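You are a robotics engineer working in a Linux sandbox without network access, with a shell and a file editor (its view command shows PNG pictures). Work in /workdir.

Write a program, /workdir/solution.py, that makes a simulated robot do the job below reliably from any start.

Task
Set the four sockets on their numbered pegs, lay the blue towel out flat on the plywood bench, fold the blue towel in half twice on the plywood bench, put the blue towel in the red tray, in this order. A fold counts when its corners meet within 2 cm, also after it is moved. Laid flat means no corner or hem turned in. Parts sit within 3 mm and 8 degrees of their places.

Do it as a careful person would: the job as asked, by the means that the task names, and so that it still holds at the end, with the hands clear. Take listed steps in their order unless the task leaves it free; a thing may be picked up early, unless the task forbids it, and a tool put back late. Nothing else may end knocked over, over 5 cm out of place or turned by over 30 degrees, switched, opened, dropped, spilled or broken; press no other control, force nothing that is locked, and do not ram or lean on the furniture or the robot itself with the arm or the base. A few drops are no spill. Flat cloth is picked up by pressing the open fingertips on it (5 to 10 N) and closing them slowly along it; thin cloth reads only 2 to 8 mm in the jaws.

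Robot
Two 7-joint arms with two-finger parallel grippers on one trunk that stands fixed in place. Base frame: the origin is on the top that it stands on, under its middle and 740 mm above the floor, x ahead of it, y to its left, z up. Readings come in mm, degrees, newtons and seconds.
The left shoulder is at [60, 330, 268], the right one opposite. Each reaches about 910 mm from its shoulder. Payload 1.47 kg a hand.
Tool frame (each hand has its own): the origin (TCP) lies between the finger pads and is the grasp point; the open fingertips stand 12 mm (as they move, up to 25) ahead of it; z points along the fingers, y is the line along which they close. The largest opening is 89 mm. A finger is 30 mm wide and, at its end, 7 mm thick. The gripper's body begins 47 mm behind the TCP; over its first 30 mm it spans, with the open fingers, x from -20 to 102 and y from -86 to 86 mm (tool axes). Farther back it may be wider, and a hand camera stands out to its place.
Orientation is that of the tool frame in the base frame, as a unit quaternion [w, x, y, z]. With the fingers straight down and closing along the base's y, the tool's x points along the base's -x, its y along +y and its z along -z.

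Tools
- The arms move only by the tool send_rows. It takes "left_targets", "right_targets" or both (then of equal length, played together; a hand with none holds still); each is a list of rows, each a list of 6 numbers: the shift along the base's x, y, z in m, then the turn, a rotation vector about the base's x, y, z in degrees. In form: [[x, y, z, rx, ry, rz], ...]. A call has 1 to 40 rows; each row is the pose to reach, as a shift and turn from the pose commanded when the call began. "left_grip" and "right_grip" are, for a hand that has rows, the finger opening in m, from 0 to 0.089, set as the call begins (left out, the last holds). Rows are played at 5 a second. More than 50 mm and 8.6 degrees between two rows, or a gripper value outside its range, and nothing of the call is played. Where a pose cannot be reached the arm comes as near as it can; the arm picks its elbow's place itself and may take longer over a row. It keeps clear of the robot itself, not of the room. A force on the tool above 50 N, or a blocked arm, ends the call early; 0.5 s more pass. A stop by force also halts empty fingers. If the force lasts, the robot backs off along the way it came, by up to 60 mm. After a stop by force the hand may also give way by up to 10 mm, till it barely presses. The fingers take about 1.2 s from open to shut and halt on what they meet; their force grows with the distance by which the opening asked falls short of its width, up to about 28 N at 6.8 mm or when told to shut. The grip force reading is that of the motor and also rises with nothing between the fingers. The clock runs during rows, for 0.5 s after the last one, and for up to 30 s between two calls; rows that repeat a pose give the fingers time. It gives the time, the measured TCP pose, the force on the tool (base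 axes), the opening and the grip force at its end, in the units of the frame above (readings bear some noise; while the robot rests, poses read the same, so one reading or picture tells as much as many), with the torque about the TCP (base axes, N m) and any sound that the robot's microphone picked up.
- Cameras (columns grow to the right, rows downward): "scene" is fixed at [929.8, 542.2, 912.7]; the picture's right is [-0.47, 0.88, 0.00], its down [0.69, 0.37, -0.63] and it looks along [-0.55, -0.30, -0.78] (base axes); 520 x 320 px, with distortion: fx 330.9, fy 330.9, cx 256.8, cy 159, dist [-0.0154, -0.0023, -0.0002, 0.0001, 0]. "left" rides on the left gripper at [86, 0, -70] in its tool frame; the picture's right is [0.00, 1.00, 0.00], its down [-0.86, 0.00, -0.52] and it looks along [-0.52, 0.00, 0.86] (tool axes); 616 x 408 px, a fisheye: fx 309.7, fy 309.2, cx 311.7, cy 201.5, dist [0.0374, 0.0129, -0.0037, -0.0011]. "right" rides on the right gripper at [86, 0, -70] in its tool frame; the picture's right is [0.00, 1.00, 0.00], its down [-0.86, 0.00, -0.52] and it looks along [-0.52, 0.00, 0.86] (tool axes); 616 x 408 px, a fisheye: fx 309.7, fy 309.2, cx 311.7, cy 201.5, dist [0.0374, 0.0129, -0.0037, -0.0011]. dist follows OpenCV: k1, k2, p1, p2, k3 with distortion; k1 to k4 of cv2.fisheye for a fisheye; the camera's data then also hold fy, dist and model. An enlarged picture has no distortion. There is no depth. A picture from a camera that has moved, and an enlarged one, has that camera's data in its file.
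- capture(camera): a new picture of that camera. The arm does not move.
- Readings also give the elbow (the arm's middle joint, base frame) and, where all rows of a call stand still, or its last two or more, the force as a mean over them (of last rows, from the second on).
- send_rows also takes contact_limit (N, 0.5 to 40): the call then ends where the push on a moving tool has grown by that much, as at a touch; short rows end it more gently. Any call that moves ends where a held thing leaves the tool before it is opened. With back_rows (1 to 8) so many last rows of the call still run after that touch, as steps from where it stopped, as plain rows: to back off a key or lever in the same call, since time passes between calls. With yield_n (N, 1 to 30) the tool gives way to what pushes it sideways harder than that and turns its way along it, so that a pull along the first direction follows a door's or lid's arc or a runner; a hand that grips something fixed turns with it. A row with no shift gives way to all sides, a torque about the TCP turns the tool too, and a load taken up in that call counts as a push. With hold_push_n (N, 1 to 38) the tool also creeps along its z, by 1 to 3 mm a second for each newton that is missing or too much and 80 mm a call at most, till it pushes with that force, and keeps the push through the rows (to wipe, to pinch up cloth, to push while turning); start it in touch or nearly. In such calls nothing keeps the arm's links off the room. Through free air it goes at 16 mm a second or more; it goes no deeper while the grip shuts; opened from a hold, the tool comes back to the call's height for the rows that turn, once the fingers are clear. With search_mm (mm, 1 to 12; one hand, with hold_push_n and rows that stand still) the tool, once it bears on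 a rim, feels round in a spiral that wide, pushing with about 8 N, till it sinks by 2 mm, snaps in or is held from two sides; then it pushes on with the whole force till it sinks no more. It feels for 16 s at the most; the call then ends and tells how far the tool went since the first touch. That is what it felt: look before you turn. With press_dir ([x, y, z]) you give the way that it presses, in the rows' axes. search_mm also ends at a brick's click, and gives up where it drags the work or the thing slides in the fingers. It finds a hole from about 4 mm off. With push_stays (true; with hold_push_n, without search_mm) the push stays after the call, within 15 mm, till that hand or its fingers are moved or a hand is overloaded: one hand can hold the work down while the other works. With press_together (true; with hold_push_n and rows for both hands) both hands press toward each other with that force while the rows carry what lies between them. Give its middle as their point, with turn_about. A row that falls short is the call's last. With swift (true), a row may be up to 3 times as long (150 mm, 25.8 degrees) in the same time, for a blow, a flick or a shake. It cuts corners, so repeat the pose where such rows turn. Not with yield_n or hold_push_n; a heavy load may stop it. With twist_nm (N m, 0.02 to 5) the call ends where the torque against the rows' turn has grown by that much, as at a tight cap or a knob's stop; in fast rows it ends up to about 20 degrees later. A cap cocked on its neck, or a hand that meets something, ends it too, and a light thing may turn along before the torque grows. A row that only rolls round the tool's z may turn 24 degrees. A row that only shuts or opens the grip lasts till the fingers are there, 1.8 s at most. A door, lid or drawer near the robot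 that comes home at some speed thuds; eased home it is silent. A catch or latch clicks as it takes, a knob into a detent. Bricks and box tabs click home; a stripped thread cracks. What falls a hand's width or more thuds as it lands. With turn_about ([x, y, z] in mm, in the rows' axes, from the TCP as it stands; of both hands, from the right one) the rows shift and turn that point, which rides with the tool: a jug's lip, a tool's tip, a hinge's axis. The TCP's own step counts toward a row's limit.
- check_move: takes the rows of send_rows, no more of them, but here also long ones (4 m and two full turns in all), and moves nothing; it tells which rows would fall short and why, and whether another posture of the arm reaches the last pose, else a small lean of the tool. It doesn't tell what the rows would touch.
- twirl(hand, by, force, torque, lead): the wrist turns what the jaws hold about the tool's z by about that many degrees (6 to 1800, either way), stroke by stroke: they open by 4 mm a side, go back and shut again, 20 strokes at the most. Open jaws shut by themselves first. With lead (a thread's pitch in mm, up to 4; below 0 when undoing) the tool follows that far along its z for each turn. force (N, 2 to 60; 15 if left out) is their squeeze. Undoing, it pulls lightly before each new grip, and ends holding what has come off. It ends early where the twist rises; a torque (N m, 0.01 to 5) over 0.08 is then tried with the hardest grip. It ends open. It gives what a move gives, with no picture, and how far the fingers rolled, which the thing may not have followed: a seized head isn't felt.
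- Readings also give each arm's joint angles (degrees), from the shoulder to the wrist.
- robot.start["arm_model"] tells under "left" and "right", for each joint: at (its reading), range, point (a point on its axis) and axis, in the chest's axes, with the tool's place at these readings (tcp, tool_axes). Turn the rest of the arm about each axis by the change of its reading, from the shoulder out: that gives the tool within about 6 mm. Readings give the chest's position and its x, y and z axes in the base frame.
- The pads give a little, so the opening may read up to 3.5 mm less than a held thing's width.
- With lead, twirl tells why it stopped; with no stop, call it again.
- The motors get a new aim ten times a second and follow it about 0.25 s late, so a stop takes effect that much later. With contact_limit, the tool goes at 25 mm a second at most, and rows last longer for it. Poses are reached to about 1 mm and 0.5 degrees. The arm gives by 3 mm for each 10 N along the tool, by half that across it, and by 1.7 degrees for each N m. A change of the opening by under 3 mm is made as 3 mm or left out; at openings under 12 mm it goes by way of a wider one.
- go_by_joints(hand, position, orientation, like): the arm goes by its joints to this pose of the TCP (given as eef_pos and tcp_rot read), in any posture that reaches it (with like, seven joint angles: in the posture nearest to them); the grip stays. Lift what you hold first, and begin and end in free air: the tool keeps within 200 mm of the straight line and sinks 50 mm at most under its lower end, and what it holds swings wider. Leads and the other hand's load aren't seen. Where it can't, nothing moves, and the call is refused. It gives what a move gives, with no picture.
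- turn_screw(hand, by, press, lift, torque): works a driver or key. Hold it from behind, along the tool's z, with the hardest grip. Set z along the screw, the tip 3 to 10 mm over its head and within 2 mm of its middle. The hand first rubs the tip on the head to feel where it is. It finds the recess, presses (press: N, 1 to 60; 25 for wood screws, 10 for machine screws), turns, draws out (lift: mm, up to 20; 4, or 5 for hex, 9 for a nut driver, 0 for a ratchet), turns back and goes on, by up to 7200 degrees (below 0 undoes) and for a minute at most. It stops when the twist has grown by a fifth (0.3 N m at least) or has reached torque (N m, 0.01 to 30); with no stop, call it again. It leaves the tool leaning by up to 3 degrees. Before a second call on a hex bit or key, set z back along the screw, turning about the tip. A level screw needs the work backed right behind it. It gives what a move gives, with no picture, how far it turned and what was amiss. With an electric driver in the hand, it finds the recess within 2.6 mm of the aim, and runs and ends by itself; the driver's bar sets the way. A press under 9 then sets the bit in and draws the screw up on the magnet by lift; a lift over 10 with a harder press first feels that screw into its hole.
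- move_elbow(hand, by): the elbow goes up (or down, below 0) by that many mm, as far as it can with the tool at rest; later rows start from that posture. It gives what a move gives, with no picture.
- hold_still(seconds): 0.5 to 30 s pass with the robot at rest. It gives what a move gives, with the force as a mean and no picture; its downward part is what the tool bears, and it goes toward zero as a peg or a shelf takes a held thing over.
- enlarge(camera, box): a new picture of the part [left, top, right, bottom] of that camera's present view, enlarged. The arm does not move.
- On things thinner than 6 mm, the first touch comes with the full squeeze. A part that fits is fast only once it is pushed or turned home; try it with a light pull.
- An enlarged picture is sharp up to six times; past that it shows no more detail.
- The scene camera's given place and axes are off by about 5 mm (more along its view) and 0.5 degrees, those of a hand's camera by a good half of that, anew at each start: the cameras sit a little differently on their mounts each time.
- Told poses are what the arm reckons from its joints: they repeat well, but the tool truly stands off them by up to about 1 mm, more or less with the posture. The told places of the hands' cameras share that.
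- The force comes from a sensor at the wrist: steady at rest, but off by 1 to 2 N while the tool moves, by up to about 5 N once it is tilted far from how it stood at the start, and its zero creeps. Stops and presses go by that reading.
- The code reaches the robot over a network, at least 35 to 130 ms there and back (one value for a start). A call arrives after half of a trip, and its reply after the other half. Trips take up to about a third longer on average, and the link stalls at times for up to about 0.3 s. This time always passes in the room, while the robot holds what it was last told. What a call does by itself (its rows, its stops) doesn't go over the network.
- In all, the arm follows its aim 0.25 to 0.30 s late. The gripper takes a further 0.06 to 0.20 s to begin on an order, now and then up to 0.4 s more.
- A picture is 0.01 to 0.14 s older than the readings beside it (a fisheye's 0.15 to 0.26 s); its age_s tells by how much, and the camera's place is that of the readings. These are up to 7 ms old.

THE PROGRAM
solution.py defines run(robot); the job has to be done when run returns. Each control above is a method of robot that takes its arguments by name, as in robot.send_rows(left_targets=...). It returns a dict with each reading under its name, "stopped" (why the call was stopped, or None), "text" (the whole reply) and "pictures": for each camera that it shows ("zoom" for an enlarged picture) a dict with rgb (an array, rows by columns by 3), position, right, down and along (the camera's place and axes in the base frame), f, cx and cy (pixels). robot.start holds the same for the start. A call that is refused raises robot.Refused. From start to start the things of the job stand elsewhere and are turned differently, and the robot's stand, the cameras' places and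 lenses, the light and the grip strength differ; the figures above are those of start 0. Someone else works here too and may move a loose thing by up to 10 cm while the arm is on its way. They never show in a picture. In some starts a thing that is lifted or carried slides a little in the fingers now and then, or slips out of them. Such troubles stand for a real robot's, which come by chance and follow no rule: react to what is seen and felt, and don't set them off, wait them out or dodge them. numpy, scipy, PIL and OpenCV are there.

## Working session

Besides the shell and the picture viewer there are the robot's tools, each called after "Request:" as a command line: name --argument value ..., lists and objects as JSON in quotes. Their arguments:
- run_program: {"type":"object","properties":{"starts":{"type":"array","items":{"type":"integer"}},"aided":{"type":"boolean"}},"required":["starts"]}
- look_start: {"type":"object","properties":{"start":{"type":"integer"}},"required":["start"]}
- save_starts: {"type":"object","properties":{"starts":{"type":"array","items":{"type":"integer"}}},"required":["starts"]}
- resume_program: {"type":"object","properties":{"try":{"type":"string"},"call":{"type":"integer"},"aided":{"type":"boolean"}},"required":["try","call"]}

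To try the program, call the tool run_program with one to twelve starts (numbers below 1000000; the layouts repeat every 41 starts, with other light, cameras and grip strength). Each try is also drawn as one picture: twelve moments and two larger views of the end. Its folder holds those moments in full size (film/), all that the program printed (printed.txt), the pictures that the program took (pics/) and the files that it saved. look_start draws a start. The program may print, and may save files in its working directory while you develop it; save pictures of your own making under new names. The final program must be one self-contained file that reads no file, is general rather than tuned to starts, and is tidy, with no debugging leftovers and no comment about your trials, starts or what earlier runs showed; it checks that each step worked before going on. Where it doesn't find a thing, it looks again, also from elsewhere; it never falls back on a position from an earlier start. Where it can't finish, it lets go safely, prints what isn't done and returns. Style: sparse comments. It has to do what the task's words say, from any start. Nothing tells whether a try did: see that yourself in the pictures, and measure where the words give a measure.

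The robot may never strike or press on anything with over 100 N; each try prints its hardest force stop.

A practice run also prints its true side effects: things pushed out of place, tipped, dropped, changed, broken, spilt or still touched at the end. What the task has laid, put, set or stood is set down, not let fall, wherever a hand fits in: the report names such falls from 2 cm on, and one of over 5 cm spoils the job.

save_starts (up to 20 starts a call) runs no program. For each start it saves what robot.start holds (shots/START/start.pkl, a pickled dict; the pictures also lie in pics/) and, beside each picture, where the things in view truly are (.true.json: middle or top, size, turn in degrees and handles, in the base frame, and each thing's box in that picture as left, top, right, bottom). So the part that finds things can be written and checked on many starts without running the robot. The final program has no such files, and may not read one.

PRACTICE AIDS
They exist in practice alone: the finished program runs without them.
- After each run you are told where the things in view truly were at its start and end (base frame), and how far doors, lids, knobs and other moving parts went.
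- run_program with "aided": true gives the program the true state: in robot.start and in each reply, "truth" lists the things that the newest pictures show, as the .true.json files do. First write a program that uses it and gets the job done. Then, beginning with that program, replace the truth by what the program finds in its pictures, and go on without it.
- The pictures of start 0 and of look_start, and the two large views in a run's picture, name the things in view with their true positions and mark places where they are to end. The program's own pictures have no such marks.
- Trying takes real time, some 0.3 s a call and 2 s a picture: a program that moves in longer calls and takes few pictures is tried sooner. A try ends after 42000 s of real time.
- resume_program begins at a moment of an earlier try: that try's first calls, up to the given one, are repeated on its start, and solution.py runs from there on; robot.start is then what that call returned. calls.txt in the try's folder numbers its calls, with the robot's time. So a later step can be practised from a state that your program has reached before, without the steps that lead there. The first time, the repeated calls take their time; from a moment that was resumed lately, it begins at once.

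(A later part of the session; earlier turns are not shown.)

```bash
cd /workdir && cat src/towel.py
```

```text
HOVER, LOW, HIGH = 150.0, 280.0, 860.0
HELD = 1.25
TURN = range(30, 181, 30)
PINCH, PLUCK, SCOOP, BITE = 36.0, 50.0, 55.0, 42.0


def on_tips(xy, z, yaw, lean=(0.0, 0.0)):
    """The pose that has the shut fingertips at this place."""
    p = pose(xy, z, yaw, lean)
    p[:3] += swing(p[4:]).apply(24 * UP)
    return p


def on_lower_tip(xy, z, opening, yaw, lean):
    p = pose(xy, z, yaw, lean)
    rot = tool_rot(p)
    p[:3] += rot.apply([0, np.sign(rot.apply([0, 1, 0])[2]) * opening / 2, -fingertip(opening)])
    return p


def tips_of(p):
    return p[:3] - swing(p[4:]).apply(24 * UP)


def shifted(p, by):
    return p + np.r_[by, 0, 0, 0, 0]


def beside(point, yaw, lean, back):
    """Camera down, the fingers toward this point from where yaw heads."""
    return pose(point[:2] + back * toward(yaw), point[2], yaw, -lean * toward(yaw))


class Spot:
    """A place to take hold, the heading along which the jaws close there, and that in which the cloth runs off.

    From a closer view, update tells where the place has got to."""

    def __init__(self, xy, closing, inward=0.0, update=None, opening=PINCH, corner=False):
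        self.xy, self.closing, self.inward = xy, closing, inward
        self.update, self.opening, self.corner = update, opening, corner
        self.caught = False

    @classmethod
    def on_hem(cls, sheet, hem, along):
        xy = hem.spot(along)
        return cls(xy, heading(hem.along), heading(hem.tip.inward), lambda seen: xy + sheet.slide(seen, xy))

    @classmethod
    def on_corner(cls, sheet, tip, inset=38, opening=PINCH):
        xy = tip.xy + inset * tip.inward
        return cls(xy, heading(tip.inward), heading(tip.inward), lambda seen: xy + sheet.slide(seen, xy), opening, True)

    @classmethod
    def anywhere(cls, xy, closing):
        def update(seen):
            if seen.depth(xy) < 8:
                raise Trouble("the towel does not lie as expected")
            return xy

        return cls(xy, closing, closing, update, PLUCK)


class Landing:
    """Where the middle of a held line ends, its heading, its way of travel, and how far back and how high it goes till then."""

    def __init__(self, end, angle, n, descent):
        self.end, self.angle, self.n, self.descent = end, angle, n, descent


class Overhang(Landing):
    """The doubled towel, drawn in over the bench's edge so that no corner hooks under, till one pair of corners juts out.

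    There a hand can take both layers by their faces. The other, the keeper, still holds that end of the fold."""

    def __init__(self, edge, inward, skew):
        n, hang = toward(heading(inward) - skew), LONG / 2 - 12
        self.edge, self.inward, self.skew, self.sense = edge, inward, skew, np.sign(skew)
        self.out = -self.sense * across(n)
        self.keeper = "left" if self.out[1] > 0 else "right"
        self.near = edge - (41 + abs(skew) / 6) * inward
        self.far = self.near - SHORT * self.out
        start = hang + 115
        super().__init__((self.near + self.far) / 2 + (hang - 3) * n, heading(self.out) % 180, n,
                         [(start, hang + 22), (start, hang - 65), (160, 95), (65, 70), (0, 8)])
        self.holds = [self.end + s * (SHORT / 2 - 19) * self.out for s in (1, -1)]

    @staticmethod
    def arc(a, b, angle):
        c, s = toward(angle)
        return a + (1 - c) / 2 * (b - a), 14 + 0.4 * dist(a, b) * s

    def keeping(self, yaw, tilt):
        """The keeper's way when this half is turned over."""
        return [on_tips(*self.arc(*self.holds, angle), yaw - self.sense * angle, -tilt * toward(angle)[1] * self.n) for angle in TURN]

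    def taking(self, arms):
        """For each way of the other hand: cost, place of its lower fingertip, poses that bring it there, way over."""
        tip, goal = self.near + 21 * self.n - 19 * self.out, self.far + 21 * self.n + 27 * self.out
        for lean, slant, camera in itertools.product((58, 45), (10, -10, 30), (0, 180)):
            yaw = arms.easy_yaw(other(self.keeper), self.near, heading(self.n) + camera)
            attitudes = [(yaw + self.sense * (angle - 90) * (1 - slant / 90),
                          lean * toward(heading(self.n) + self.sense * slant * toward(angle)[1])) for angle in (0, *TURN)]
            low = max(-48, 16 - 84 * toward(lean)[1])
            under = [on_lower_tip(tip - back * self.inward, z, 84, *attitudes[0]) for back, z in ((50, 70), (50, low), (-3, low), (0, 6))]
            points = under[2][:3] + tool_rot(under[2]).apply(hand_points(84))
            if not (((points[:, :2] - self.edge) @ self.inward > -4) & (points[:, 2] < 6)).any():
                over = [on_tips(*self.arc(tip, goal, angle), *attitude) for angle, attitude in zip(TURN, attitudes[1:])]
                yield (58 - lean) / 8 + abs(slant - 10) / 15, tip, under, over


class ClothHands:
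    """Pinching, hanging and laying, with the choice of where."""

    def __init__(self, worker):
        self.worker, self.arms, self.eyes, self.bench = worker, worker.arms, worker.eyes, worker.bench
        self.holding = {}
        self.spoilt = []

    def map_room(self, tray):
        def inside(mask):
            return (ndimage.distance_transform_edt(mask) - ndimage.distance_transform_edt(~mask)) * bench.grid.step

        bench = self.bench
        xy = bench.grid.points()[..., :2]
        bench.relief = np.maximum(130.0 * ndimage.binary_dilation(bench.wall), 30.0 * (abs(tray.gap(xy) + 2) < 9))
        free = ~bench.wall & (tray.gap(xy) > 0) & (bench.rail.gap(xy) > 0) & (np.linalg.norm(xy, axis=2) > 55)
        for hand in HANDS:
            free &= np.linalg.norm(xy - self.arms.shoulder[hand][:2], axis=2) > 68
        self.room, self.clear = inside(free & bench.top), inside(free)
        cells = xy[::4, ::4][self.room[::4, ::4] > 10]
        self.cells = cells[self.awkward("left", cells) + self.awkward("right", cells) < 40]
        self.centre = self.cells[np.argmin(self.cramped(self.cells, 250) / 20 + self.awkward_pair(
            self.cells + [0, 230], self.cells - [0, 230]))]
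        self.spot = self.cells[np.argmin(self.cramped(self.cells, 220) + (((self.cells - [300, 0]) / 14) ** 2).sum(1))]

    def cramped(self, xy, margin):
        return (np.maximum(0, margin - self.bench.lookup(self.room, xy)) / 10) ** 2

    def hemmed_in(self, xy, margin):
        """As cramped, but beyond the bench's edge there is room."""
        return (np.maximum(0, margin - self.bench.lookup(self.clear, xy)) / 10) ** 2

    def awkward(self, hand, xy):
        """A quick guess at the strain of working at these places."""
        own, apart = (np.linalg.norm(xy - self.arms.shoulder[h][:2], axis=-1) for h in (hand, other(hand)))
        return ((np.maximum(0, 300 - own) / 45) ** 2 + (np.maximum(0, own - 540) / 55) ** 2
                + (np.maximum(0, 300 - apart) / 30) ** 2 + (np.maximum(0, 130 - xy[..., 0]) / 30) ** 2)

    def awkward_pair(self, a, b):
        sine = (a - b)[..., 1] / np.linalg.norm(a - b, axis=-1)
        return np.minimum(self.awkward("left", a) + self.awkward("right", b) + 2 * (1 - sine) ** 4,
                          self.awkward("left", b) + self.awkward("right", a) + 2 * (1 + sine) ** 4)

    def aloft(self, hand, xy, z, yaw):
        """The fingertips at this place, as nearly down as the arm's length allows."""
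        out = self.arms.outward(hand, xy)
        sense = 1 if self.arms.stretch(hand, on_tips(xy, z, yaw)) > 400 else -1
        for lean in range(0, 64, 3):
            p = on_tips(xy, max(z, 7 + lean / 4), yaw, sense * lean * out)
            if 190 < self.arms.stretch(hand, p) < 610:
                break
        return p

    def toil(self, hand, p, opening=PINCH):
        """The strain of a pose; without bound where the hand would touch something other than the bench."""
        points = p[:3] + tool_rot(p).apply(hand_points(opening))
        height = self.bench.height(points[:, :2], margin=6, cloth=0)
        return math.inf if ((height > 0) & (points[:, 2] < height + 5)).any() else self.arms.strain(hand, p)

    def worst(self, hand, poses):
        return max(self.toil(hand, p) for p in poses)

    def pinches(self, hand, spot):
        """Cost and pose of each way for this hand to take hold there."""
        options = []
        for turn, pitch in itertools.product((90, -90), (0,) if spot.opening == SCOOP else (0, -12, -24, 12, 24)):
            yaw = self.arms.easy_yaw(hand, spot.xy, spot.closing + turn)
            p = on_tips(spot.xy + np.sign(pitch) * 8 * toward(yaw), abs(pitch) / 4, yaw, pitch * toward(yaw))
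            cost = self.toil(hand, p, spot.opening) + abs(pitch) / 15 + 5 * sum(dist(p, old) < 14 for old in self.spoilt)
            if cost < math.inf:
                options.append((cost, p))
        return sorted(options, key=lambda o: o[0])

    def singles(self, hands, spot, cost=0.0):
        return [(cost + more, {hand: (p, spot)}) for hand in hands for more, p in self.pinches(hand, spot)]

    def pairings(self, left, right):
        crossing = 2 * (1 - unit(left.xy - right.xy)[1]) ** 4
        for (cost, p), (more, q) in itertools.product(self.pinches("left", left), self.pinches("right", right)):
            gap = min(hand_gap(p, q), hand_gap(on_tips(left.xy, 0, p[3]), on_tips(right.xy, 0, q[3])))
            if gap > 16:
                yield cost + more + crossing + (max(0, 45 - gap) / 16) ** 2, {"left": (p, left), "right": (q, right)}

    def hover(self, p):
        return raised(p, HOVER - p[2])

    def approach(self, grips):
        """Brings the hands, one after the other, over their pinches if the way down is open."""
        arms = self.arms
        for order in itertools.permutations(grips):
            ways = {hand: [arms.aim[hand]] for hand in grips}
            for hand in order:
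                for p in arms.way(hand, self.hover(grips[hand][0]), TRAVEL):
                    for h in grips:
                        ways[h].append(p if h == hand else ways[h][-1])
            if arms.possible({h: ways[h] + [grips[h][0]] for h in grips}):
                for hand in order:
                    p, spot = grips[hand]
                    arms.move(hand, *arms.way(hand, self.hover(p), TRAVEL), grip=spot.opening)
                return True
        return False

    def reach(self, options):
        """Approaches the cheapest option that works; each is a cost and, hand by hand, a pose and its spot."""
        options = sorted(options, key=lambda o: o[0])[:8]
        for afresh in (False, True):
            for hand in HANDS:
                if hand not in self.holding and (afresh or self.arms.astray(hand)):
                    self.worker.park(hand)
            for _, grips in options:
                for hand in HANDS:
                    if hand not in grips and hand not in self.holding:
                        self.worker.park(hand)
                if self.approach(grips):
                    return grips
        raise Trouble("the towel is out of reach")

    def glance(self, hand):
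        return Sheet(self.bench, [self.eyes.look(hand)], self.arms.aim[hand], half=300, step=1.0)

    def take(self, options):
        """Both hands look before either touches, and they close together, so that neither pulls the other's place away."""
        grips, poses = self.reach(options), {}
        self.spoilt += [p for p, _ in grips.values()]
        for hand, (p, spot) in grips.items():
            poses[hand] = shifted(p, spot.update(self.glance(hand)) - spot.xy)
        self.arms.follow({hand: [self.hover(p), raised(p, 30)] for hand, p in poses.items()})
        for hand, (_, spot) in grips.items():
            self.holding[hand] = spot
            if spot.opening == SCOOP:
                self.sweep(hand, poses.pop(hand) + np.r_[0, 0, 0, 0, 3 * toward(spot.inward)], spot, (46, 38, 29, 21, 12, 6))
                self.arms.grip(hand, 0)
            elif spot.opening == PLUCK and self.pluck(hand, poses[hand]):
                del poses[hand]
        self.pinch(poses)
        if min(map(self.arms.width, grips)) < HELD:
            raise Trouble("the pinch is empty")
        del self.spoilt[-len(grips):]
        return grips

    def touch(self, hand, p):
        halt = self.arms.attempt({hand: [raised(p, -5)]}, contact_limit=4)
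        if not halt or "reach" in halt:
            raise Trouble("the fingers met nothing")

    def pluck(self, hand, p):
        """Takes a fold that stands up. Tells whether there was one."""
        self.arms.move(hand, raised(p, 22))
        self.arms.grip(hand, 0)
        return self.arms.width(hand) > HELD

    def pinch(self, poses):
        arms = self.arms
        for wider, press in ((0, 7), (8, 10)):
            if not poses:
                break
            for hand, p in poses.items():
                opening = self.holding[hand].opening + wider
                arms.move(hand, raised(p, 16), grip=opening)
                self.touch(hand, p)
            for width, rows in ((opening, 3), (6, 2)):
                arms.grip(list(poses), width, rows=rows, hold_push_n=press, press_dir=[0, 0, -1])
            # Under a press the jaws creep, and may leave out the last step with its squeeze.
            arms.grip(list(poses), 0)
            poses = {hand: p for hand, p in poses.items() if arms.width(hand) < HELD}

    def sweep(self, hand, p, spot, openings):
        """The inner finger pins the cloth while the outer one sweeps it up, or out."""
        arms, inward = self.arms, toward(spot.inward)
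        arms.move(hand, raised(p, 16))
        self.touch(hand, p)
        p = raised(arms.aim[hand], -2)
        arms.move(hand, p)
        for opening in openings:
            step = shifted(p, (SCOOP - max(opening, 6)) / 2 * inward)
            arms.send({hand: [raised(step, fingertip(opening) - fingertip(SCOOP))]}, {hand: opening})

    def flatten(self, spot):
        """Draws out a ridge that lies between the fingers."""
        (hand, (p, _)), = self.reach(self.singles(HANDS, spot)).items()
        self.sweep(hand, shifted(p, spot.update(self.glance(hand)) - spot.xy), spot, (63, 71, 78, 85))
        p = shifted(self.arms.aim[hand], -8 * toward(spot.inward))
        self.arms.move(hand, p, raised(p, 60), speed=100)

    def line(self):
        """Middle, heading and length of the line from the right fingertips to the left."""
        a, b = (tips_of(self.arms.aim[hand])[:2] for hand in HANDS)
        return (a + b) / 2, 90 + wrap(heading(a - b) - 90), dist(a, b)

    def abreast(self, stations, turns):
        """Way points of both hands; a station is a line's middle, heading, length and height."""
        return {hand: [self.aloft(hand, middle + self.worker.side(hand) * span / 2 * toward(angle), z, angle + turns[hand])
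                       for middle, angle, span, z in stations] for hand in HANDS}

    def turns(self):
        return {hand: self.arms.aim[hand][3] - self.line()[1] for hand in HANDS}

    def hoist(self, z, longest):
        """Lifts what both hands hold and pulls it taut."""
        arms, turns = self.arms, self.turns()
        middle, angle, span = self.line()
        for share in (0, 0.3, 0.6, 1):
            stations = [(middle + share * u ** 2 * (self.centre - middle), angle, span - 4, u * z) for u in (1 / 3, 2 / 3, 1)]
            taut = self.abreast([(stations[-1][0], angle, longest, z)], turns)
            ways = self.abreast(stations, turns)
            if arms.possible({hand: ways[hand] + taut[hand] for hand in HANDS}):
                break
        else:
            raise Trouble("the towel cannot be lifted there")
        arms.follow(ways, speed=130)
        self.tauten(longest)

    def tauten(self, longest):
        arms, (middle, angle, _) = self.arms, self.line()
        taut = self.abreast([(middle, angle, longest, tips_of(arms.aim["left"])[2])], self.turns())

        def tension():
            return (arms.force("right") - arms.force("left"))[:2] @ toward(angle) / 2

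        slack = tension()
        for _ in range(4):
            if not arms.attempt(taut, contact_limit=2.2) or tension() > slack + 1.3:
                break
        self.check_hold()
        return self.line()[2]

    def check_hold(self):
        if min(self.arms.width(hand) for hand in self.holding) < 1:
            raise Trouble("the towel slipped")

    def descent(self, hang, drag, last=7):
        """How far short of its end and how high the held edge goes while a hanging sheet is laid."""
        taut = [(hang * u ** 2 + drag * (0.6 * u ** 3 + 0.4 * u), hang * u) for u in (0.85, 0.65, 0.45, 0.25)]
        return [(hang + drag + 45, hang + 22), *taut, (0, last)]

    def lay_places(self, shape, drag, sides, onward, last):
        """Where to lay a hanging sheet; shape is its outline along and behind the held line."""
        cover = np.linspace(np.linspace(shape[0], shape[1], 5), np.linspace(shape[3], shape[2], 5), 6).reshape(-1, 2)
        hang, span = cover[:, 1].max(), self.line()[2]
        for angle, side in itertools.product(range(0, 181, 10), sides):
            e = toward(angle)
            n = side * across(e)

            def place(s, t):
                return self.cells + s * e - t * n

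            cost = np.max([self.cramped(place(s, t), 40) + self.hemmed_in(place(s, t + drag), 10) / 3 for s, t in cover], 0)
            cost[cost > 40] = math.inf
            for back, weight in ((0, 1), (hang + drag + 45, 0.15)):
                cost += weight * (self.awkward("left", place(span / 2, back)) + self.awkward("right", place(-span / 2, back)))
            cost += 2 * (1 - e[1]) ** 4 + onward(place)
            for _ in range(2):
                best = int(np.argmin(cost))
                yield cost[best], Landing(self.cells[best], angle, n, self.descent(hang, drag, last))
                cost = cost + 99 * (np.linalg.norm(self.cells - self.cells[best], axis=1) < 35)

    def lay(self, places):
        """Draws what hangs between the hands down on the bench, at the cheapest of these landings that works."""
        arms, turns = self.arms, self.turns()
        middle, angle, span = self.line()
        options = []
        for cost, place in cheapest(places, 30):
            down = [(place.end - back * place.n, place.angle, span - 3, z) for back, z in place.descent]
            over = [(middle + s * (down[0][0] - middle), angle + s * (place.angle - angle), *down[0][2:]) for s in (0.25, 0.5, 0.75, 1)]
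            over, down = self.abreast(over, turns), self.abreast(down, turns)
            cost += sum(self.worst(hand, down[hand]) for hand in HANDS)
            options.append((cost + abs(place.angle - angle) / 60, place, over, down))
        for _, place, over, down in cheapest(options):
            if arms.possible({hand: over[hand] + down[hand] for hand in HANDS}):
                arms.follow(over, speed=140)
                arms.wait(0.5)
                self.check_hold()
                arms.follow(down, speed=110)
                return place
        raise Trouble("there is no room for the towel")

    def release(self, hands):
        hands = list(hands)
        for hand in hands:
            del self.holding[hand]
        self.arms.grip(hands, 30)
        self.arms.attempt({hand: [raised(self.arms.aim[hand], 100)] for hand in hands})

    def unpinch(self, n):
        """Lands the two held corners tip outward, draws them taut and opens the pinches while pressing."""
        arms, line = self.arms, toward(self.line()[1])

        def moved(*steps):
            return {hand: [raised(shifted(arms.aim[hand], out * self.worker.side(hand) * line + on * n), up)
                           for out, on, up in steps] for hand in HANDS}

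        arms.follow(moved((-10, -3, -13), (-17, -5, -21), (-3, 13, -21)), speed=60)
        for hand in HANDS:
            arms.attempt({hand: [raised(arms.aim[hand], -12)]}, contact_limit=4)
        self.holding = {}
        arms.send(moved(*[(0, 0, -2.4)] * 4), {hand: 40 for hand in HANDS})
        arms.attempt(moved((14, 14, 0)), speed=60)
        arms.attempt(moved((0, 0, 100)))

    def turn_over(self, place):
        """Takes the jutting corners from below and above, and with both hands turns their half over onto the other."""
        arms, keeper, hand = self.arms, place.keeper, other(place.keeper)
        options = cheapest((cost + self.worst(hand, under + over), tip, under, over) for cost, tip, under, over in place.taking(arms))
        for (_, tip, under, over), tilt in itertools.product(options, (35, 15, 0)):
            keeping = place.keeping(arms.aim[keeper][3], tilt)
            if arms.possible({hand: under + over, keeper: [arms.aim[keeper]] * len(under) + keeping}):
                break
        else:
            raise Trouble("the corners are out of reach")
        arms.move(hand, *under[:2], grip=84)
        arms.move(hand, *under[2:], contact_limit=6)
        for opening in (62, 40, 20, 0):
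            arms.send({hand: [on_lower_tip(tip, 6, opening, under[0][3], under[0][4:])]}, {hand: opening})
        if arms.width(hand) < HELD:
            arms.move(hand, under[0], grip=84)
            raise Trouble("the corners were missed")
        self.holding[hand] = Spot(tip, 0)
        arms.follow({hand: over, keeper: keeping}, speed=100)
        self.check_hold()
        del self.holding[hand]
        p = on_lower_tip(tips_of(over[-1]), 14, 24, over[-1][3], over[-1][4:])
        arms.send({hand: [p]}, {hand: 24})
        p = shifted(p, -45 * unit(p[4:]))
        arms.move(hand, p, speed=60)
        arms.move(hand, raised(p, 100))
        self.release([keeper])

    def pat_down(self, hand, places):
        """Lets go of a scooped edge and presses it flat."""
        arms, p = self.arms, self.arms.aim[hand]
        del self.holding[hand]
        arms.grip(hand, 40)
        arms.move(hand, raised(p, 40))
        for by in places:
            arms.move(hand, raised(shifted(p, by), 32), grip=12)
            arms.attempt({hand: [raised(arms.aim[hand], -45)]}, contact_limit=6)
            arms.move(hand, raised(arms.aim[hand], 50))

    def dangle(self, hand, z=HIGH, turn=0):
        """Lets the towel hang from level fingers, high over the open bench."""
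        way = turn - 80 * self.worker.side(hand)
        return on_tips(self.spot, z, way, 95 * toward(way))

    def find_tail(self, hand, tip):
        """Goes round the hanging towel's lower end, camera down. Gives nothing if that is out of view."""
        arms, views = self.arms, []
        yaws = self.worker.side(hand) * np.array([97, 67, 37]) - np.clip(tip[1], -40, 40) / 5
        for yaw in yaws[::1 if abs(arms.aim[hand][3]) > 55 else -1]:
            arms.attempt({hand: [beside(tip - 28 * UP, yaw, 60, 160)]}, grips={hand: OPEN})
            sights = low_points(self.eyes.look(hand), tip[:2])
            if sights:
                views.append(sights)
                tail = Tail(views, tip)
                tip = np.clip(tail.tip, at(self.spot - 130, LOW), at(self.spot + 130, LOW + 170))
            elif not views:
                break
        return tail if len(views) > 1 and dist(tail.tip, tip) < 1 else None

    def close_on(self, hand, tail):
        """Comes up from below, the pads as nearly along the corner's plane as may be. Tells whether it holds."""
        arms, options = self.arms, []
        for yaw in self.worker.side(hand) * np.arange(20, 101, 5):
            way = [beside(tail.hold - 45 * UP, yaw, 85, 130), beside(tail.hold - 45 * UP, yaw, 108, 60), beside(tail.hold, yaw, 108, 5)]
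            askew = abs(wrap(yaw - tail.plane, 180))
            if askew < 33 and dist(beside(tail.hold, yaw, 0, 377)[:2], arms.shoulder[hand][:2]) > 250:
                options.append((askew ** 2 + (abs(yaw) - 55) ** 2 / 5, way))
        for _, way in sorted(options, key=lambda o: o[0]):
            if arms.possible({hand: way}):
                arms.move(hand, *way[:2])
                arms.move(hand, way[2], speed=90)
                arms.grip(hand, 0)
                if arms.width(hand) > HELD:
                    self.holding[hand] = Spot(tail.hold, 0, corner=True)
                    self.holding[hand].caught = True
                    return True
                arms.move(hand, way[0], grip=OPEN)
                break
        return False

    def catch(self, hand):
        """Hangs the towel up and takes its lowest corner flat between the other hand's pads, which leaves no crease."""
        arms, free = self.arms, other(hand)
        heights = itertools.cycle((HIGH, 760, 660) if self.holding[hand].corner else (670, 590, 760, HIGH))
        z, turns, tip = next(heights), [0], at(self.spot, LOW + 50)
        if arms.astray(free) or dist(arms.aim[free][:2], self.spot) < 150 or arms.aim[free][2] < 280:
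            self.worker.park(free)
        if arms.aim[hand][2] < 200:
            arms.move(hand, arms.here(hand, z=200))
        for _ in range(9):
            if len(turns) > 1 or dist(arms.aim[hand], self.dangle(hand, z, turns[0])) > 1:
                arms.move(hand, *(self.dangle(hand, z, turn) for turn in turns), speed=200)
                arms.wait(1)
            self.check_hold()
            tail, turn = self.find_tail(free, tip), turns[-1]
            if not tail:
                z, turns, tip = next(heights), [turn], at(self.spot, LOW + 50)
                arms.attempt({free: [beside(tip, 60 * self.worker.side(free), 60, 220)]})
            elif tail.doubt < 3.5 and self.close_on(free, tail):
                return
            else:
                askew = 55 * self.worker.side(free) - tail.plane
                more = min((t - turn for t in range(-45, 46, 5) if abs(t - turn) > 18), key=lambda t: abs(wrap(askew - t, 180)))
                turns = np.linspace(turn, turn + more, 5)
                tip = at(self.spot, 0) + Rotation.from_euler("z", more, degrees=True).apply(tail.tip - at(self.spot, 0))
        raise Trouble("no corner was caught")

    def level(self, upper):
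        """Brings both holds side by side, fingers down, by turning the line between them."""
        arms, lower, side = self.arms, other(upper), self.worker.side(upper)
        radius = max(85, 0.4 * dist(arms.aim[upper][:3], arms.aim[lower][:3]))
        half = radius * toward(90 * side)
        arms.follow({upper: [pose(self.spot + 0.8 * half, 340 + radius, 0, 45 * toward(-50 * side)), pose(self.spot + half, 340, 90 * side)],
                     lower: [beside(at(self.spot - 0.7 * half, 340), -75 * side, 55, 0), pose(self.spot - half, 340, -90 * side)]}, speed=200)
        self.check_hold()

    def keep_one(self):
        """After a mishap: lets go with all but one hand that is worth going on with, and names it."""
        arms = self.arms
        aloft = [hand for hand, spot in self.holding.items() if arms.width(hand) > 1 and (arms.pos(hand)[2] > 90 or spot.caught)]
        for hand in [hand for hand in self.holding if hand not in aloft[:1]]:
            self.release([hand])
        return aloft[0] if aloft else None

    def let_go(self):
        """Puts down whatever is still held, in the open."""
        arms, hand = self.arms, self.keep_one()
        if hand and arms.pos(hand)[2] > 90:
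            way = unit(self.centre - arms.shoulder[other(hand)][:2])
            arms.attempt({hand: [self.aloft(hand, self.centre + t * way, z, arms.azimuth(hand, self.centre))
                                 for t, z in ((-60, 520), (70, 40))]}, speed=200)
        if hand:
            self.release([hand])
        for hand in HANDS:
            arms.withdraw(hand, HOVER)
```

```bash
cd /workdir && cat src/cloth.py src/bench.py src/eyes.py
```

```text
LONG, SHORT = 450.0, 292.0
TRAY = np.array([310.0, 240.0])


class Tip:
    """A corner of an outline, from the stretch of outline round it."""

    def __init__(self, line, index):
        self.xy = line[index]
        self.ways = [line.take(index + sense * np.arange(240), 0, mode="wrap") for sense in (1, -1)]
        arms = [way[4:31] for way in self.ways]
        self.sides = [unit(arm[-8:].mean(0) - arm[:8].mean(0)) for arm in arms]
        self.inward = unit(self.sides[0] + self.sides[1])
        self.angle = (heading(self.sides[1]) - heading(self.sides[0])) % 360
        self.flaw = abs(self.angle - 90) / 4 + max(
            np.abs((arm - self.xy) @ across(side)).max() for arm, side in zip(arms, self.sides))


class Hem:
    """One side of a square corner, as far as it is seen to run straight."""

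    def __init__(self, tip, side):
        self.tip, self.way = tip, tip.ways[side]
        k = 25
        while k < 228 and unit(self.way[k + 10] - self.way[k]) @ unit(self.way[k] - tip.xy) > 0.87:
            k += 1
        self.along, self.free = unit(self.way[k] - tip.xy), dist(self.way[k + 3], tip.xy)
        self.inside = across(self.along) * (1 - 2 * side)

    def place(self, along, inside):
        return self.tip.xy + along * self.along + inside * self.inside

    def shadow(self, picture):
        """How plainly a dark line runs on where the hem leaves the outline, as it does over a lower layer."""
        along, inside = np.meshgrid(self.free + np.arange(6, 90, 1.5), np.arange(-13, 14), indexing="ij")
        points = np.dstack([self.place(along[..., None], inside[..., None]), np.full(along.shape, 3)])
        light = ndimage.gaussian_filter(np.log(picture.sample(points, picture.light.sum(2)) + 1), (3, 1.3))
        cloth = ndimage.minimum_filter(picture.sample(points, clothy(picture).astype(np.uint8)), 5)
        dip = np.clip((light[:, :-14] + light[:, 14:]) / 2 - light[:, 7:-7], -0.06, 0.06)
        return (dip * cloth[:, :-14] * cloth[:, 14:]).mean(0).max()

    def spot(self, along):
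        """Just inside the hem, this far from the corner."""
        return self.way[np.argmin(abs((self.way[:int(self.free / 2) + 8] - self.tip.xy) @ self.along - along))] + 16 * self.inside


class Sheet:
    """The towel's outline as seen from above, counter-clockwise in steps of 2 mm."""

    def __init__(self, bench, pictures, near, z=2.0, half=480, step=2.0):
        grid = Grid(near, half, step)
        points = grid.points(z)
        blue, best = np.zeros(grid.shape, np.float32), np.zeros(grid.shape)
        for picture in pictures:
            cloth = clothy(picture)
            clear = (cloth | woody(picture) | dyed(picture, 0)).astype(np.uint8)
            clear = cv2.morphologyEx(clear, cv2.MORPH_CLOSE, np.ones((7, 7)))
            clear[:235 if picture.model == "fisheye" else None] = 1
            weight = (picture.sample(points, clear.astype(np.float32)) > 0.99) / np.linalg.norm(points - picture.pos, axis=2)
            blue = np.where(weight > best, picture.sample(points, cloth.astype(np.float32)), blue)
            best = np.maximum(best, weight)
        mask = (blue > 0.5) & ~bench.lookup(bench.wall, points)
        mask = cv2.morphologyEx(mask.astype(np.uint8), cv2.MORPH_CLOSE, np.ones((3, 3)))
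        contours = cv2.findContours(mask, cv2.RETR_EXTERNAL, cv2.CHAIN_APPROX_NONE)[0]
        contours = [c for c in contours if cv2.contourArea(c) * step ** 2 > 1200 and bench.lookup(bench.top, grid.xy(c)).any()]
        if not contours:
            raise Trouble("the towel is not in sight")
        contour = max(contours, key=cv2.contourArea)[::-1, 0]
        self.grid, self.unseen = grid, ndimage.binary_dilation(best == 0, np.ones((5, 5)), border_value=1)
        self.hidden = grid.xy(contour[self.unseen[contour[:, 1], contour[:, 0]]])
        line = ndimage.gaussian_filter1d(grid.xy(contour), 1.0, axis=0, mode="wrap")
        line = np.r_[line, line[:1]]
        run = np.r_[0, np.cumsum(np.linalg.norm(np.diff(line, axis=0), axis=1))]
        self.line = np.column_stack([np.interp(np.arange(0, run[-1], 2), run, v) for v in line.T])
        self.polygon = self.line.astype(np.float32)
        self.area = cv2.contourArea(self.polygon)
        box = cv2.boxPoints(cv2.minAreaRect(self.polygon)).astype(float)
        self.box = box if dist(box[0], box[1]) > dist(box[1], box[2]) else np.roll(box, 1, 0)
        self.middle, self.axis = box.mean(0), unit(self.box[1] - self.box[0])

        a, b = (np.roll(self.line, k, 0) - self.line for k in (-14, 14))
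        angles = (np.arctan2(b[:, 1], b[:, 0]) - np.arctan2(a[:, 1], a[:, 0])) % (2 * math.pi)
        sharp = (angles == ndimage.minimum_filter1d(angles, 21, mode="wrap")) & (angles < 2.45)
        self.tips = [Tip(self.line, i) for i in np.flatnonzero(sharp)]

    def depth(self, xy):
        """How far inside the outline a point lies."""
        return cv2.pointPolygonTest(self.polygon, (float(xy[0]), float(xy[1])), True)

    def nearest(self, xy):
        return self.line[np.argmin(np.linalg.norm(self.line - xy, axis=1))]

    def tip_near(self, xy, within):
        tip = min(self.tips, key=lambda t: dist(t.xy, xy), default=None)
        if tip is None or dist(tip.xy, xy) > within:
            raise Trouble("the towel does not lie as expected")
        return tip

    def slide(self, seen, *places):
        """By how much the outline round these places lies elsewhere in a later view."""
        near = (spatial.distance.cdist(self.line, places).min(1) < 70) & ~seen.grid.lookup(seen.unseen, self.line)
        if near.sum() < 10:
            raise Trouble("the towel does not lie as expected")
        points, tree = self.line[near], spatial.cKDTree(seen.line)
        shift = np.zeros(2)
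        for _ in range(40):
            gaps, nearest = tree.query(points + shift)
            shift += np.average(seen.line[nearest] - points - shift, 0, 1 / (8 + gaps))
        if np.median(gaps) > 4 or np.linalg.norm(shift) > 30:
            raise Trouble("the towel does not lie as expected")
        return shift

    def hems(self, flaw, free):
        """Those that run from sound, plainly seen corners."""
        tips = [tip for tip in self.tips if tip.flaw < flaw and all(dist(tip.xy, xy) > 10 for xy in self.hidden)]
        return [hem for hem in (Hem(tip, side) for tip in tips for side in (0, 1)) if hem.free > free]

    def covered(self, hem, picture):
        """Whether another hem crosses over this one."""
        return any(dist(h.place(h.free, 0), hem.place(hem.free, 0)) < 30 and h.shadow(picture) > max(0.012, hem.shadow(picture))
                   for h in self.hems(25, 25))

    def corners(self):
        """The points of the outline that reach farthest into the corners of its box."""
        ways = [unit(unit(c - self.box[i - 1]) + unit(c - self.box[i - 3])) for i, c in enumerate(self.box)]
        return np.array([self.line[np.argmax(self.line @ way)] for way in ways])

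    def frame(self, length, width):
        """The corners of the rectangle of this size that fits best, minding stray corners little."""
        seen, weights = self.corners() @ [1, 1j], np.ones(4)
        ideal = (np.array([-1, 1, 1, -1]) * length + 1j * np.array([-1, -1, 1, 1]) * width) / 2
        for _ in range(20):
            shape = ideal - np.average(ideal, weights=weights)
            turn = (weights * seen * shape.conj()).sum()
            fit = np.average(seen, weights=weights) + shape * turn / abs(turn)
            weights = 1 / (abs(fit - seen) + 4)
        return np.column_stack([fit.real, fit.imag])

    def misfit(self, length, width):
        """By how much the outline departs from a rectangle of this size."""
        frame = self.frame(length, width)
        local = (self.line - frame.mean(0)) @ np.array([unit(frame[1] - frame[0]), unit(frame[3] - frame[0])]).T
        rim = (abs(local) - [length / 2, width / 2]).max(1)
        return float(max(np.linalg.norm(frame - self.corners(), axis=1).max(), abs(rim).max()))

    def faults(self):
        """For each corner of the open towel, how far it is from lying flat: up to 1 passes."""
        corners = self.corners()
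        short = [LONG - 8, SHORT - 6] * 2 - np.linalg.norm(np.roll(corners, -1, 0) - corners, axis=1)
        rim = np.abs([cv2.pointPolygonTest(np.float32(corners), xy.tolist(), True) for xy in self.line])
        gaps = spatial.distance.cdist(corners, self.line)
        flaws = np.array([Tip(self.line, i).flaw for i in gaps.argmin(1)])
        dents = [rim[gaps.argmin(0) == k].max(initial=0) for k in range(4)]
        return np.max([np.maximum(short, np.roll(short, 1)), dents, 1.2 * flaws], 0) / 13 + flaws / 100


class Sight:
    """The line of sight to a hanging corner, and the slopes of its two edges."""

    def __init__(self, picture, mask, tip):
        self.eye, self.ray = picture.pos, unit(tip - picture.pos)
        self.right = at(unit(across(self.ray)), 0)
        self.up = np.cross(self.ray, self.right)
        angles = np.radians(np.arange(-80, 81, 2))
        ring = tip + 22 * (np.outer(np.sin(angles), self.right) + np.outer(np.cos(angles), self.up))
        covered = angles[picture.sample(ring[None], mask)[0] > 0]
        self.slopes = covered[[0, -1]] if len(covered) else np.zeros(2)

    def short(self, tip):
        """Seen edge on, a corner ends too soon."""
        return (self.eye - tip) @ self.up

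    def misfit(self, tip):
        short = self.short(tip)
        return [(self.eye - tip) @ self.right / (2 + max(0, short) / 3), short / (9 if short > 0 else 1.5)]


def low_points(picture, near):
    """The lowest points of the towel that hangs near this place, seen from a little below."""
    blue = cv2.GaussianBlur(picture.tint @ np.float32([-1, 1]), (0, 0), 1)
    dark = -np.log((cv2.GaussianBlur(picture.light[..., 0], (0, 0), 0.7) + 3) / 100)
    likely = (blue + 0.4 * dark > 0.65) & (blue > 0.6)
    likely[240:, abs(np.arange(picture.w) - picture.c[0]) > 95] = False
    core = ndimage.binary_opening(likely & (blue > 0.8), np.ones((3, 3)))
    mask = ndimage.binary_dilation(core, iterations=60, mask=likely).astype(np.uint8)
    upright = Grid((0, picture.pos[2] + 135), (180, 130), 1).points()
    points = at(near, 0) + upright[..., :1] * at(across(unit(picture.pos[:2] - near)), 0) + upright[..., 1:2] * UP
    labels = ndimage.label(picture.sample(points, mask))[0]
    body = labels == 1 + np.argmax(np.bincount(labels.ravel(), minlength=2)[1:])
    if body.sum() < 500 or body[0].any():
        return []
    bottom = np.where(body.any(0), body.argmax(0), 999)
    lows, count = ndimage.label((bottom == ndimage.minimum_filter1d(bottom, 31)) & (bottom < bottom.min() + 35))
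    columns = [int(np.median(np.flatnonzero(lows == k + 1))) for k in range(count)]
    return [Sight(picture, mask, points[bottom[u], u]) for u in sorted(columns, key=lambda u: bottom[u])[:3]]


class Tail:
    """The square corner that best explains some sights: its tip, a point just inside it and the heading of its plane."""

    def __init__(self, views, near):
        def fit(sights):
            def misfit(tip):
                return np.r_[np.ravel([s.misfit(tip) for s in sights]), (tip[:2] - near[:2]) / 80]

            return optimize.least_squares(misfit, near, loss="soft_l1"), sights

        found, sights = min(map(fit, itertools.product(*views)), key=lambda f: f[0].cost + f[0].x[2] / 15)
        self.tip, self.doubt = found.x, found.cost
        tilts = range(-40, 41, 8)
        guesses = np.array(list(itertools.product(range(0, 180, 5), tilts, tilts, (29, 37, 45))))
        turns, half = Rotation.from_euler("ZXY", guesses[:, :3], degrees=True), np.radians(guesses[:, 3])
        hems = np.array([turns.apply(np.c_[side * np.sin(half), 0 * half, np.cos(half)]) for side in (1, -1)])
        cost = (((guesses[:, 1:] - [0, 0, 45]) / [15, 15, 8]) ** 2).sum(1)
        for s in sights:
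            slopes = np.sort(np.arctan2(hems @ s.right, hems @ s.up), axis=0).T
            errors = slopes - (s.slopes if s.short(self.tip) < 6 else slopes.mean(1, keepdims=True))
            cost += 3 * np.log1p((errors / 0.2) ** 2).sum(1)
        best = np.argmin(cost)
        self.plane, self.hold = guesses[best, 0], self.tip + 19 * unit(hems[:, best].sum(0))
        self.guess, self.cost = guesses[best], cost[best]


class Tray:
    """The rectangle that best parts red from plywood."""

    def __init__(self, pictures, near):
        grid = Grid(near, 360, 3)
        red = sum(p.sample(grid.points(24), dyed(p, 0).astype(np.float32) - woody(p)) for p in pictures)
        offsets = Grid((0, 0), 225, 3).points()[..., :2]
        best = -math.inf
        for yaw in range(0, 180, 2):
            self.middle, self.yaw = np.zeros(2), yaw
            gap = self.gap(offsets)
            score = cv2.filter2D(red, -1, -np.sign(gap) * np.where(abs(gap) < 20, 1, 0.2 * (gap < 0)))
            if score.max() > best:
                best, found = score.max(), (grid.xy(np.unravel_index(score.argmax(), score.shape)[::-1]), yaw)
        self.middle, self.yaw = found
        self.sure = best > 1500

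    def gap(self, xy):
        """How far outside the rim these points lie."""
        e = toward(self.yaw)
        return (abs((xy - self.middle) @ np.array([e, across(e)]).T) - TRAY / 2).max(-1)
class Bench:
    """What is known to stand on the bench, as seen from above."""

    def __init__(self):
        self.grid = Grid((350, 0), (750, 1000), 5)
        self.lookup = self.grid.lookup
        self.rail, self.sockets = None, {}

    def votes(self, pictures, kind, z):
        """In how many pictures each cell at height z is of that kind."""
        points, total = self.grid.points(z), 0
        for picture in pictures:
            steep = np.linalg.norm(points[..., :2] - picture.pos[:2], axis=2) < 1.9 * (picture.pos[2] - z)
            total = total + steep * picture.sample(points, kind(picture).astype(np.float32))
        return total

    def draw(self, pictures):
        wood = self.votes(pictures, woody, 0) > 0.6
        self.wood = ndimage.binary_opening(wood, np.ones((3, 3)))
        labels = ndimage.label(self.wood)[0]
        self.wood = (np.bincount(labels.ravel()) > 400)[labels] & self.wood
        box = cv2.boxPoints(cv2.minAreaRect(cv2.findNonZero(self.wood.astype(np.uint8))))
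        self.top = cv2.fillConvexPoly(np.zeros(wood.shape, np.uint8), box.round().astype(np.int32), 1) > 0
        self.corners = self.grid.xy(box)
        self.wall = self.backboard(pictures)
        self.cloth = self.largest((self.votes(pictures, clothy, 10) > 0.6) & ~wood)
        self.tray = self.largest((self.votes(pictures, lambda p: dyed(p, 0), 15) > 0.6) & ~wood)
        self.relief = ndimage.grey_dilation(np.maximum(130.0 * self.wall, 30.0 * self.tray), 3)

    def backboard(self, pictures):
        """All that lies beyond the side on which blue paint stands."""
        def blue(side):
            line = np.linspace(at(side[0], 50), at(side[1], 50), 60)[None]
            seen = np.concatenate([p.sample(line, p.tint)[p.shows(line)] @ [-1, 1] > 0.7 for p in pictures])
            return (seen.sum() + 1) / (len(seen) + 2)

        a, b = max(zip(self.corners, np.roll(self.corners, -1, 0)), key=blue)
        return (self.grid.points()[..., :2] - a) @ unit(a + b - 2 * self.corners.mean(0)) > -10

    def largest(self, mask):
        """The largest broad patch that lies within the plywood's outline."""
        labels = ndimage.label(ndimage.binary_opening(mask & self.top, np.ones((5, 5))))[0]
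        return ndimage.binary_fill_holes(labels == 1 + np.argmax(np.bincount(labels.ravel(), minlength=2)[1:]))

    def height(self, xy, without=None, margin=2.0, cloth=55.0):
        top = np.maximum(self.lookup(self.relief, xy), RAIL_TOP * (self.rail.gap(xy) < margin))
        top = np.maximum(top, cloth * self.lookup(self.cloth, xy))
        discs = [(self.rail.peg(k), 7, PEG_TOP) for k in range(4)] + [(np.zeros(2), 50, 125)]
        for k, socket in self.sockets.items():
            if k != without:
                z = socket.middle[2] + (LENGTH / 2 if abs(socket.axis[2]) > 0.85 else socket.radius)
                discs += [(socket.middle[:2] + d * socket.axis[:2], socket.radius + 0.5, z) for d in (-14, 0, 14)]
        centres, radii, heights = (np.array(v) for v in zip(*discs))
        inside = ((xy[..., None, :] - centres) ** 2).sum(-1) < (radii + margin) ** 2
        return np.maximum(top, (inside * heights).max(-1))

    def candidates(self, pictures, k):
        """Where the k-th socket may be, likeliest first."""
        spots = []
        ring = 38 * np.array([toward(a) for a in range(0, 360, 20)])
        for picture in pictures:
            for xy, area, _ in marks(picture, k, 10):
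                if (dist(xy, self.rail.tag(k)) > 16 and self.lookup(self.wood, xy + ring).mean() > 0.25
                        and not self.lookup(self.tray | self.wall, xy)):
                    weight = min(area, 150) * (0.1 if self.lookup(self.cloth, xy) else 1)
                    spots.append((xy - 0.6 * RADII[k] * unit(picture.pos[:2] - xy), weight))
        found = []
        while spots:
            support = [sum(w for b, w in spots if dist(a, b) < 20) for a, _ in spots]
            middle = spots[int(np.argmax(support))][0]
            near = [spot for spot in spots if dist(spot[0], middle) < 20]
            found.append(np.average([xy for xy, _ in near], 0, [w for _, w in near]))
            spots = [spot for spot in spots if dist(spot[0], middle) > 35]
        return found

    def clearing(self, k, near):
        """Open places on the bench, roomy and close ones first."""
        cells = self.grid.points()[::6, ::6, :2].reshape(-1, 2)
        filled = ndimage.binary_closing(self.wood, np.ones((11, 11)))
        room = self.lookup(ndimage.distance_transform_edt(filled) * self.grid.step, cells)
        room = np.minimum(room, self.rail.gap(cells))
        for j, socket in self.sockets.items():
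            if j != k:
                room = np.minimum(room, np.linalg.norm(cells - socket.middle[:2], axis=1) - 20)
        worth = 5 * np.minimum(room, 80) - np.linalg.norm(cells - near, axis=1) - 5 * np.maximum(130 - cells[:, 0], 0)
        places = []
        for i in np.argsort(-worth):
            if room[i] > 45 and len(places) < 6 and all(dist(cells[i], p) > 70 for p in places):
                places.append(cells[i])
        return places
CAMERA_AT = np.array([86.3, 0.0, -69.1])
CAMERA_AXES = np.array([[0.0, 1.0, 0.0], [-0.8559, 0.0, -0.5172], [-0.5172, 0.0, 0.8559]])
# Outline of an open finger as the hand's camera sees it: from, to, inward (tool axes).
FINGER_EDGES = (((-11.2, 44.4, 11.3), (9.7, 44.4, 11.3), (0, 0, -1)),
                ((-14.2, 44.4, 8.3), (-14.2, 44.4, -18.7), (1, 0, 0)),
                ((16.4, 47.5, 9.8), (16.4, 49.5, 9.8), (0, 0, -1)),
                ((16.4, 50.9, 7.8), (16.4, 50.9, -0.2), (0, -1, 0)))


def tint(rgb):
    """Red and blue against green, on a log scale, so that shade drops out."""
    logs = np.log(np.asarray(rgb, np.float32) + 6)
    return logs[..., ::2] - logs[..., 1:2]


def wood_colour(pictures):
    """The commonest yellowish colour of the top that the robot stands on."""
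    spots = Grid((150, 0), (130, 260), 6).points()
    pixels = np.concatenate([p.sample(spots, cv2.blur(p.rgb, (3, 3)))[p.shows(spots)] for p in pictures])
    pixels = pixels[(pixels.max(1) > 50) & (tint(pixels)[:, 1] < -0.2)]
    tints = tint(pixels)
    middle = np.median(tints, 0)
    for radius in (0.15, 0.1, 0.08):
        near = np.linalg.norm(tints - middle, axis=1) < radius
        middle = np.median(tints[near], 0)
    return np.median(pixels[near], 0)


def mount_error(pictures):
    """How the camera sits on its mount, from the outline of the open fingers."""
    view = pictures[0].placed(CAMERA_AT, CAMERA_AXES)
    image = -60 * np.log(np.mean([p.rgb.max(2) for p in pictures], 0).astype(np.float32) + 10)
    points, along, inward = [], [], []
    for mirror, (a, b, into) in itertools.product(np.array([[1.0, 1, 1], [1, -1, 1]]), FINGER_EDGES):
        points += list(np.linspace(a, b, 7) * mirror)
        along += [unit(np.subtract(b, a)) * mirror] * 7
        inward += [into * mirror] * 7
    points, along, inward = map(np.array, (points, along, inward))
    error = np.zeros(4)
    for span in (8, 6, 3, 1.5, 1):
        found, normal, step = edge_hits(view.nudged(error), image, points, along, inward, span)

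        def misfit(e):
            return ((view.nudged(e).project(points) - found) * normal).sum(1) * (step > 2)

        error = optimize.least_squares(misfit, error, loss="cauchy", f_scale=max(span / 3, 0.4)).x
    return error


class Eyes:
    """Pictures from the hands, with the mount corrected and the colours taken relative to the plywood."""

    def __init__(self, arms):
        self.arms = arms
        self.error, self.wood, self.lens = {}, {}, {}

    def take(self, hand, box=None):
        if self.arms.moving:
            self.arms.wait(0.5)
        robot = self.arms.robot
        reply = robot.capture(camera=hand) if box is None else robot.enlarge(camera=hand, box=box)
        return Picture(self.arms.note(reply)["pictures"][hand if box is None else "zoom"])

    def learn(self, hand, pictures):
        self.error[hand] = mount_error(pictures)
        self.wood[hand] = wood_colour(pictures)
        self.lens[hand] = pictures[0]

    def develop(self, hand, picture):
        picture = picture.nudged(self.error[hand])
        smooth = cv2.GaussianBlur(picture.rgb.astype(np.float32), (0, 0), 0.7)
        picture.light = picture.rgb * (100 / self.wood[hand]).astype(np.float32)
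        picture.tint = tint(smooth) - tint(self.wood[hand])
        return picture

    def look(self, hand):
        return self.develop(hand, self.take(hand))

    def zoom(self, hand, point, half):
        rot = self.arms.rot(hand)
        view = self.lens[hand].placed(self.arms.pos(hand) + rot.apply(CAMERA_AT), rot.apply(CAMERA_AXES))
        reach = min(max(52, half * view.f[0] / dist(point, view.pos)), 200)
        u, v = np.clip(view.nudged(self.error[hand]).project(point), reach, [view.w - reach, view.h - reach])
        return self.develop(hand, self.take(hand, [int(k) for k in (u - reach, v - reach, u + reach, v + reach)]))
```

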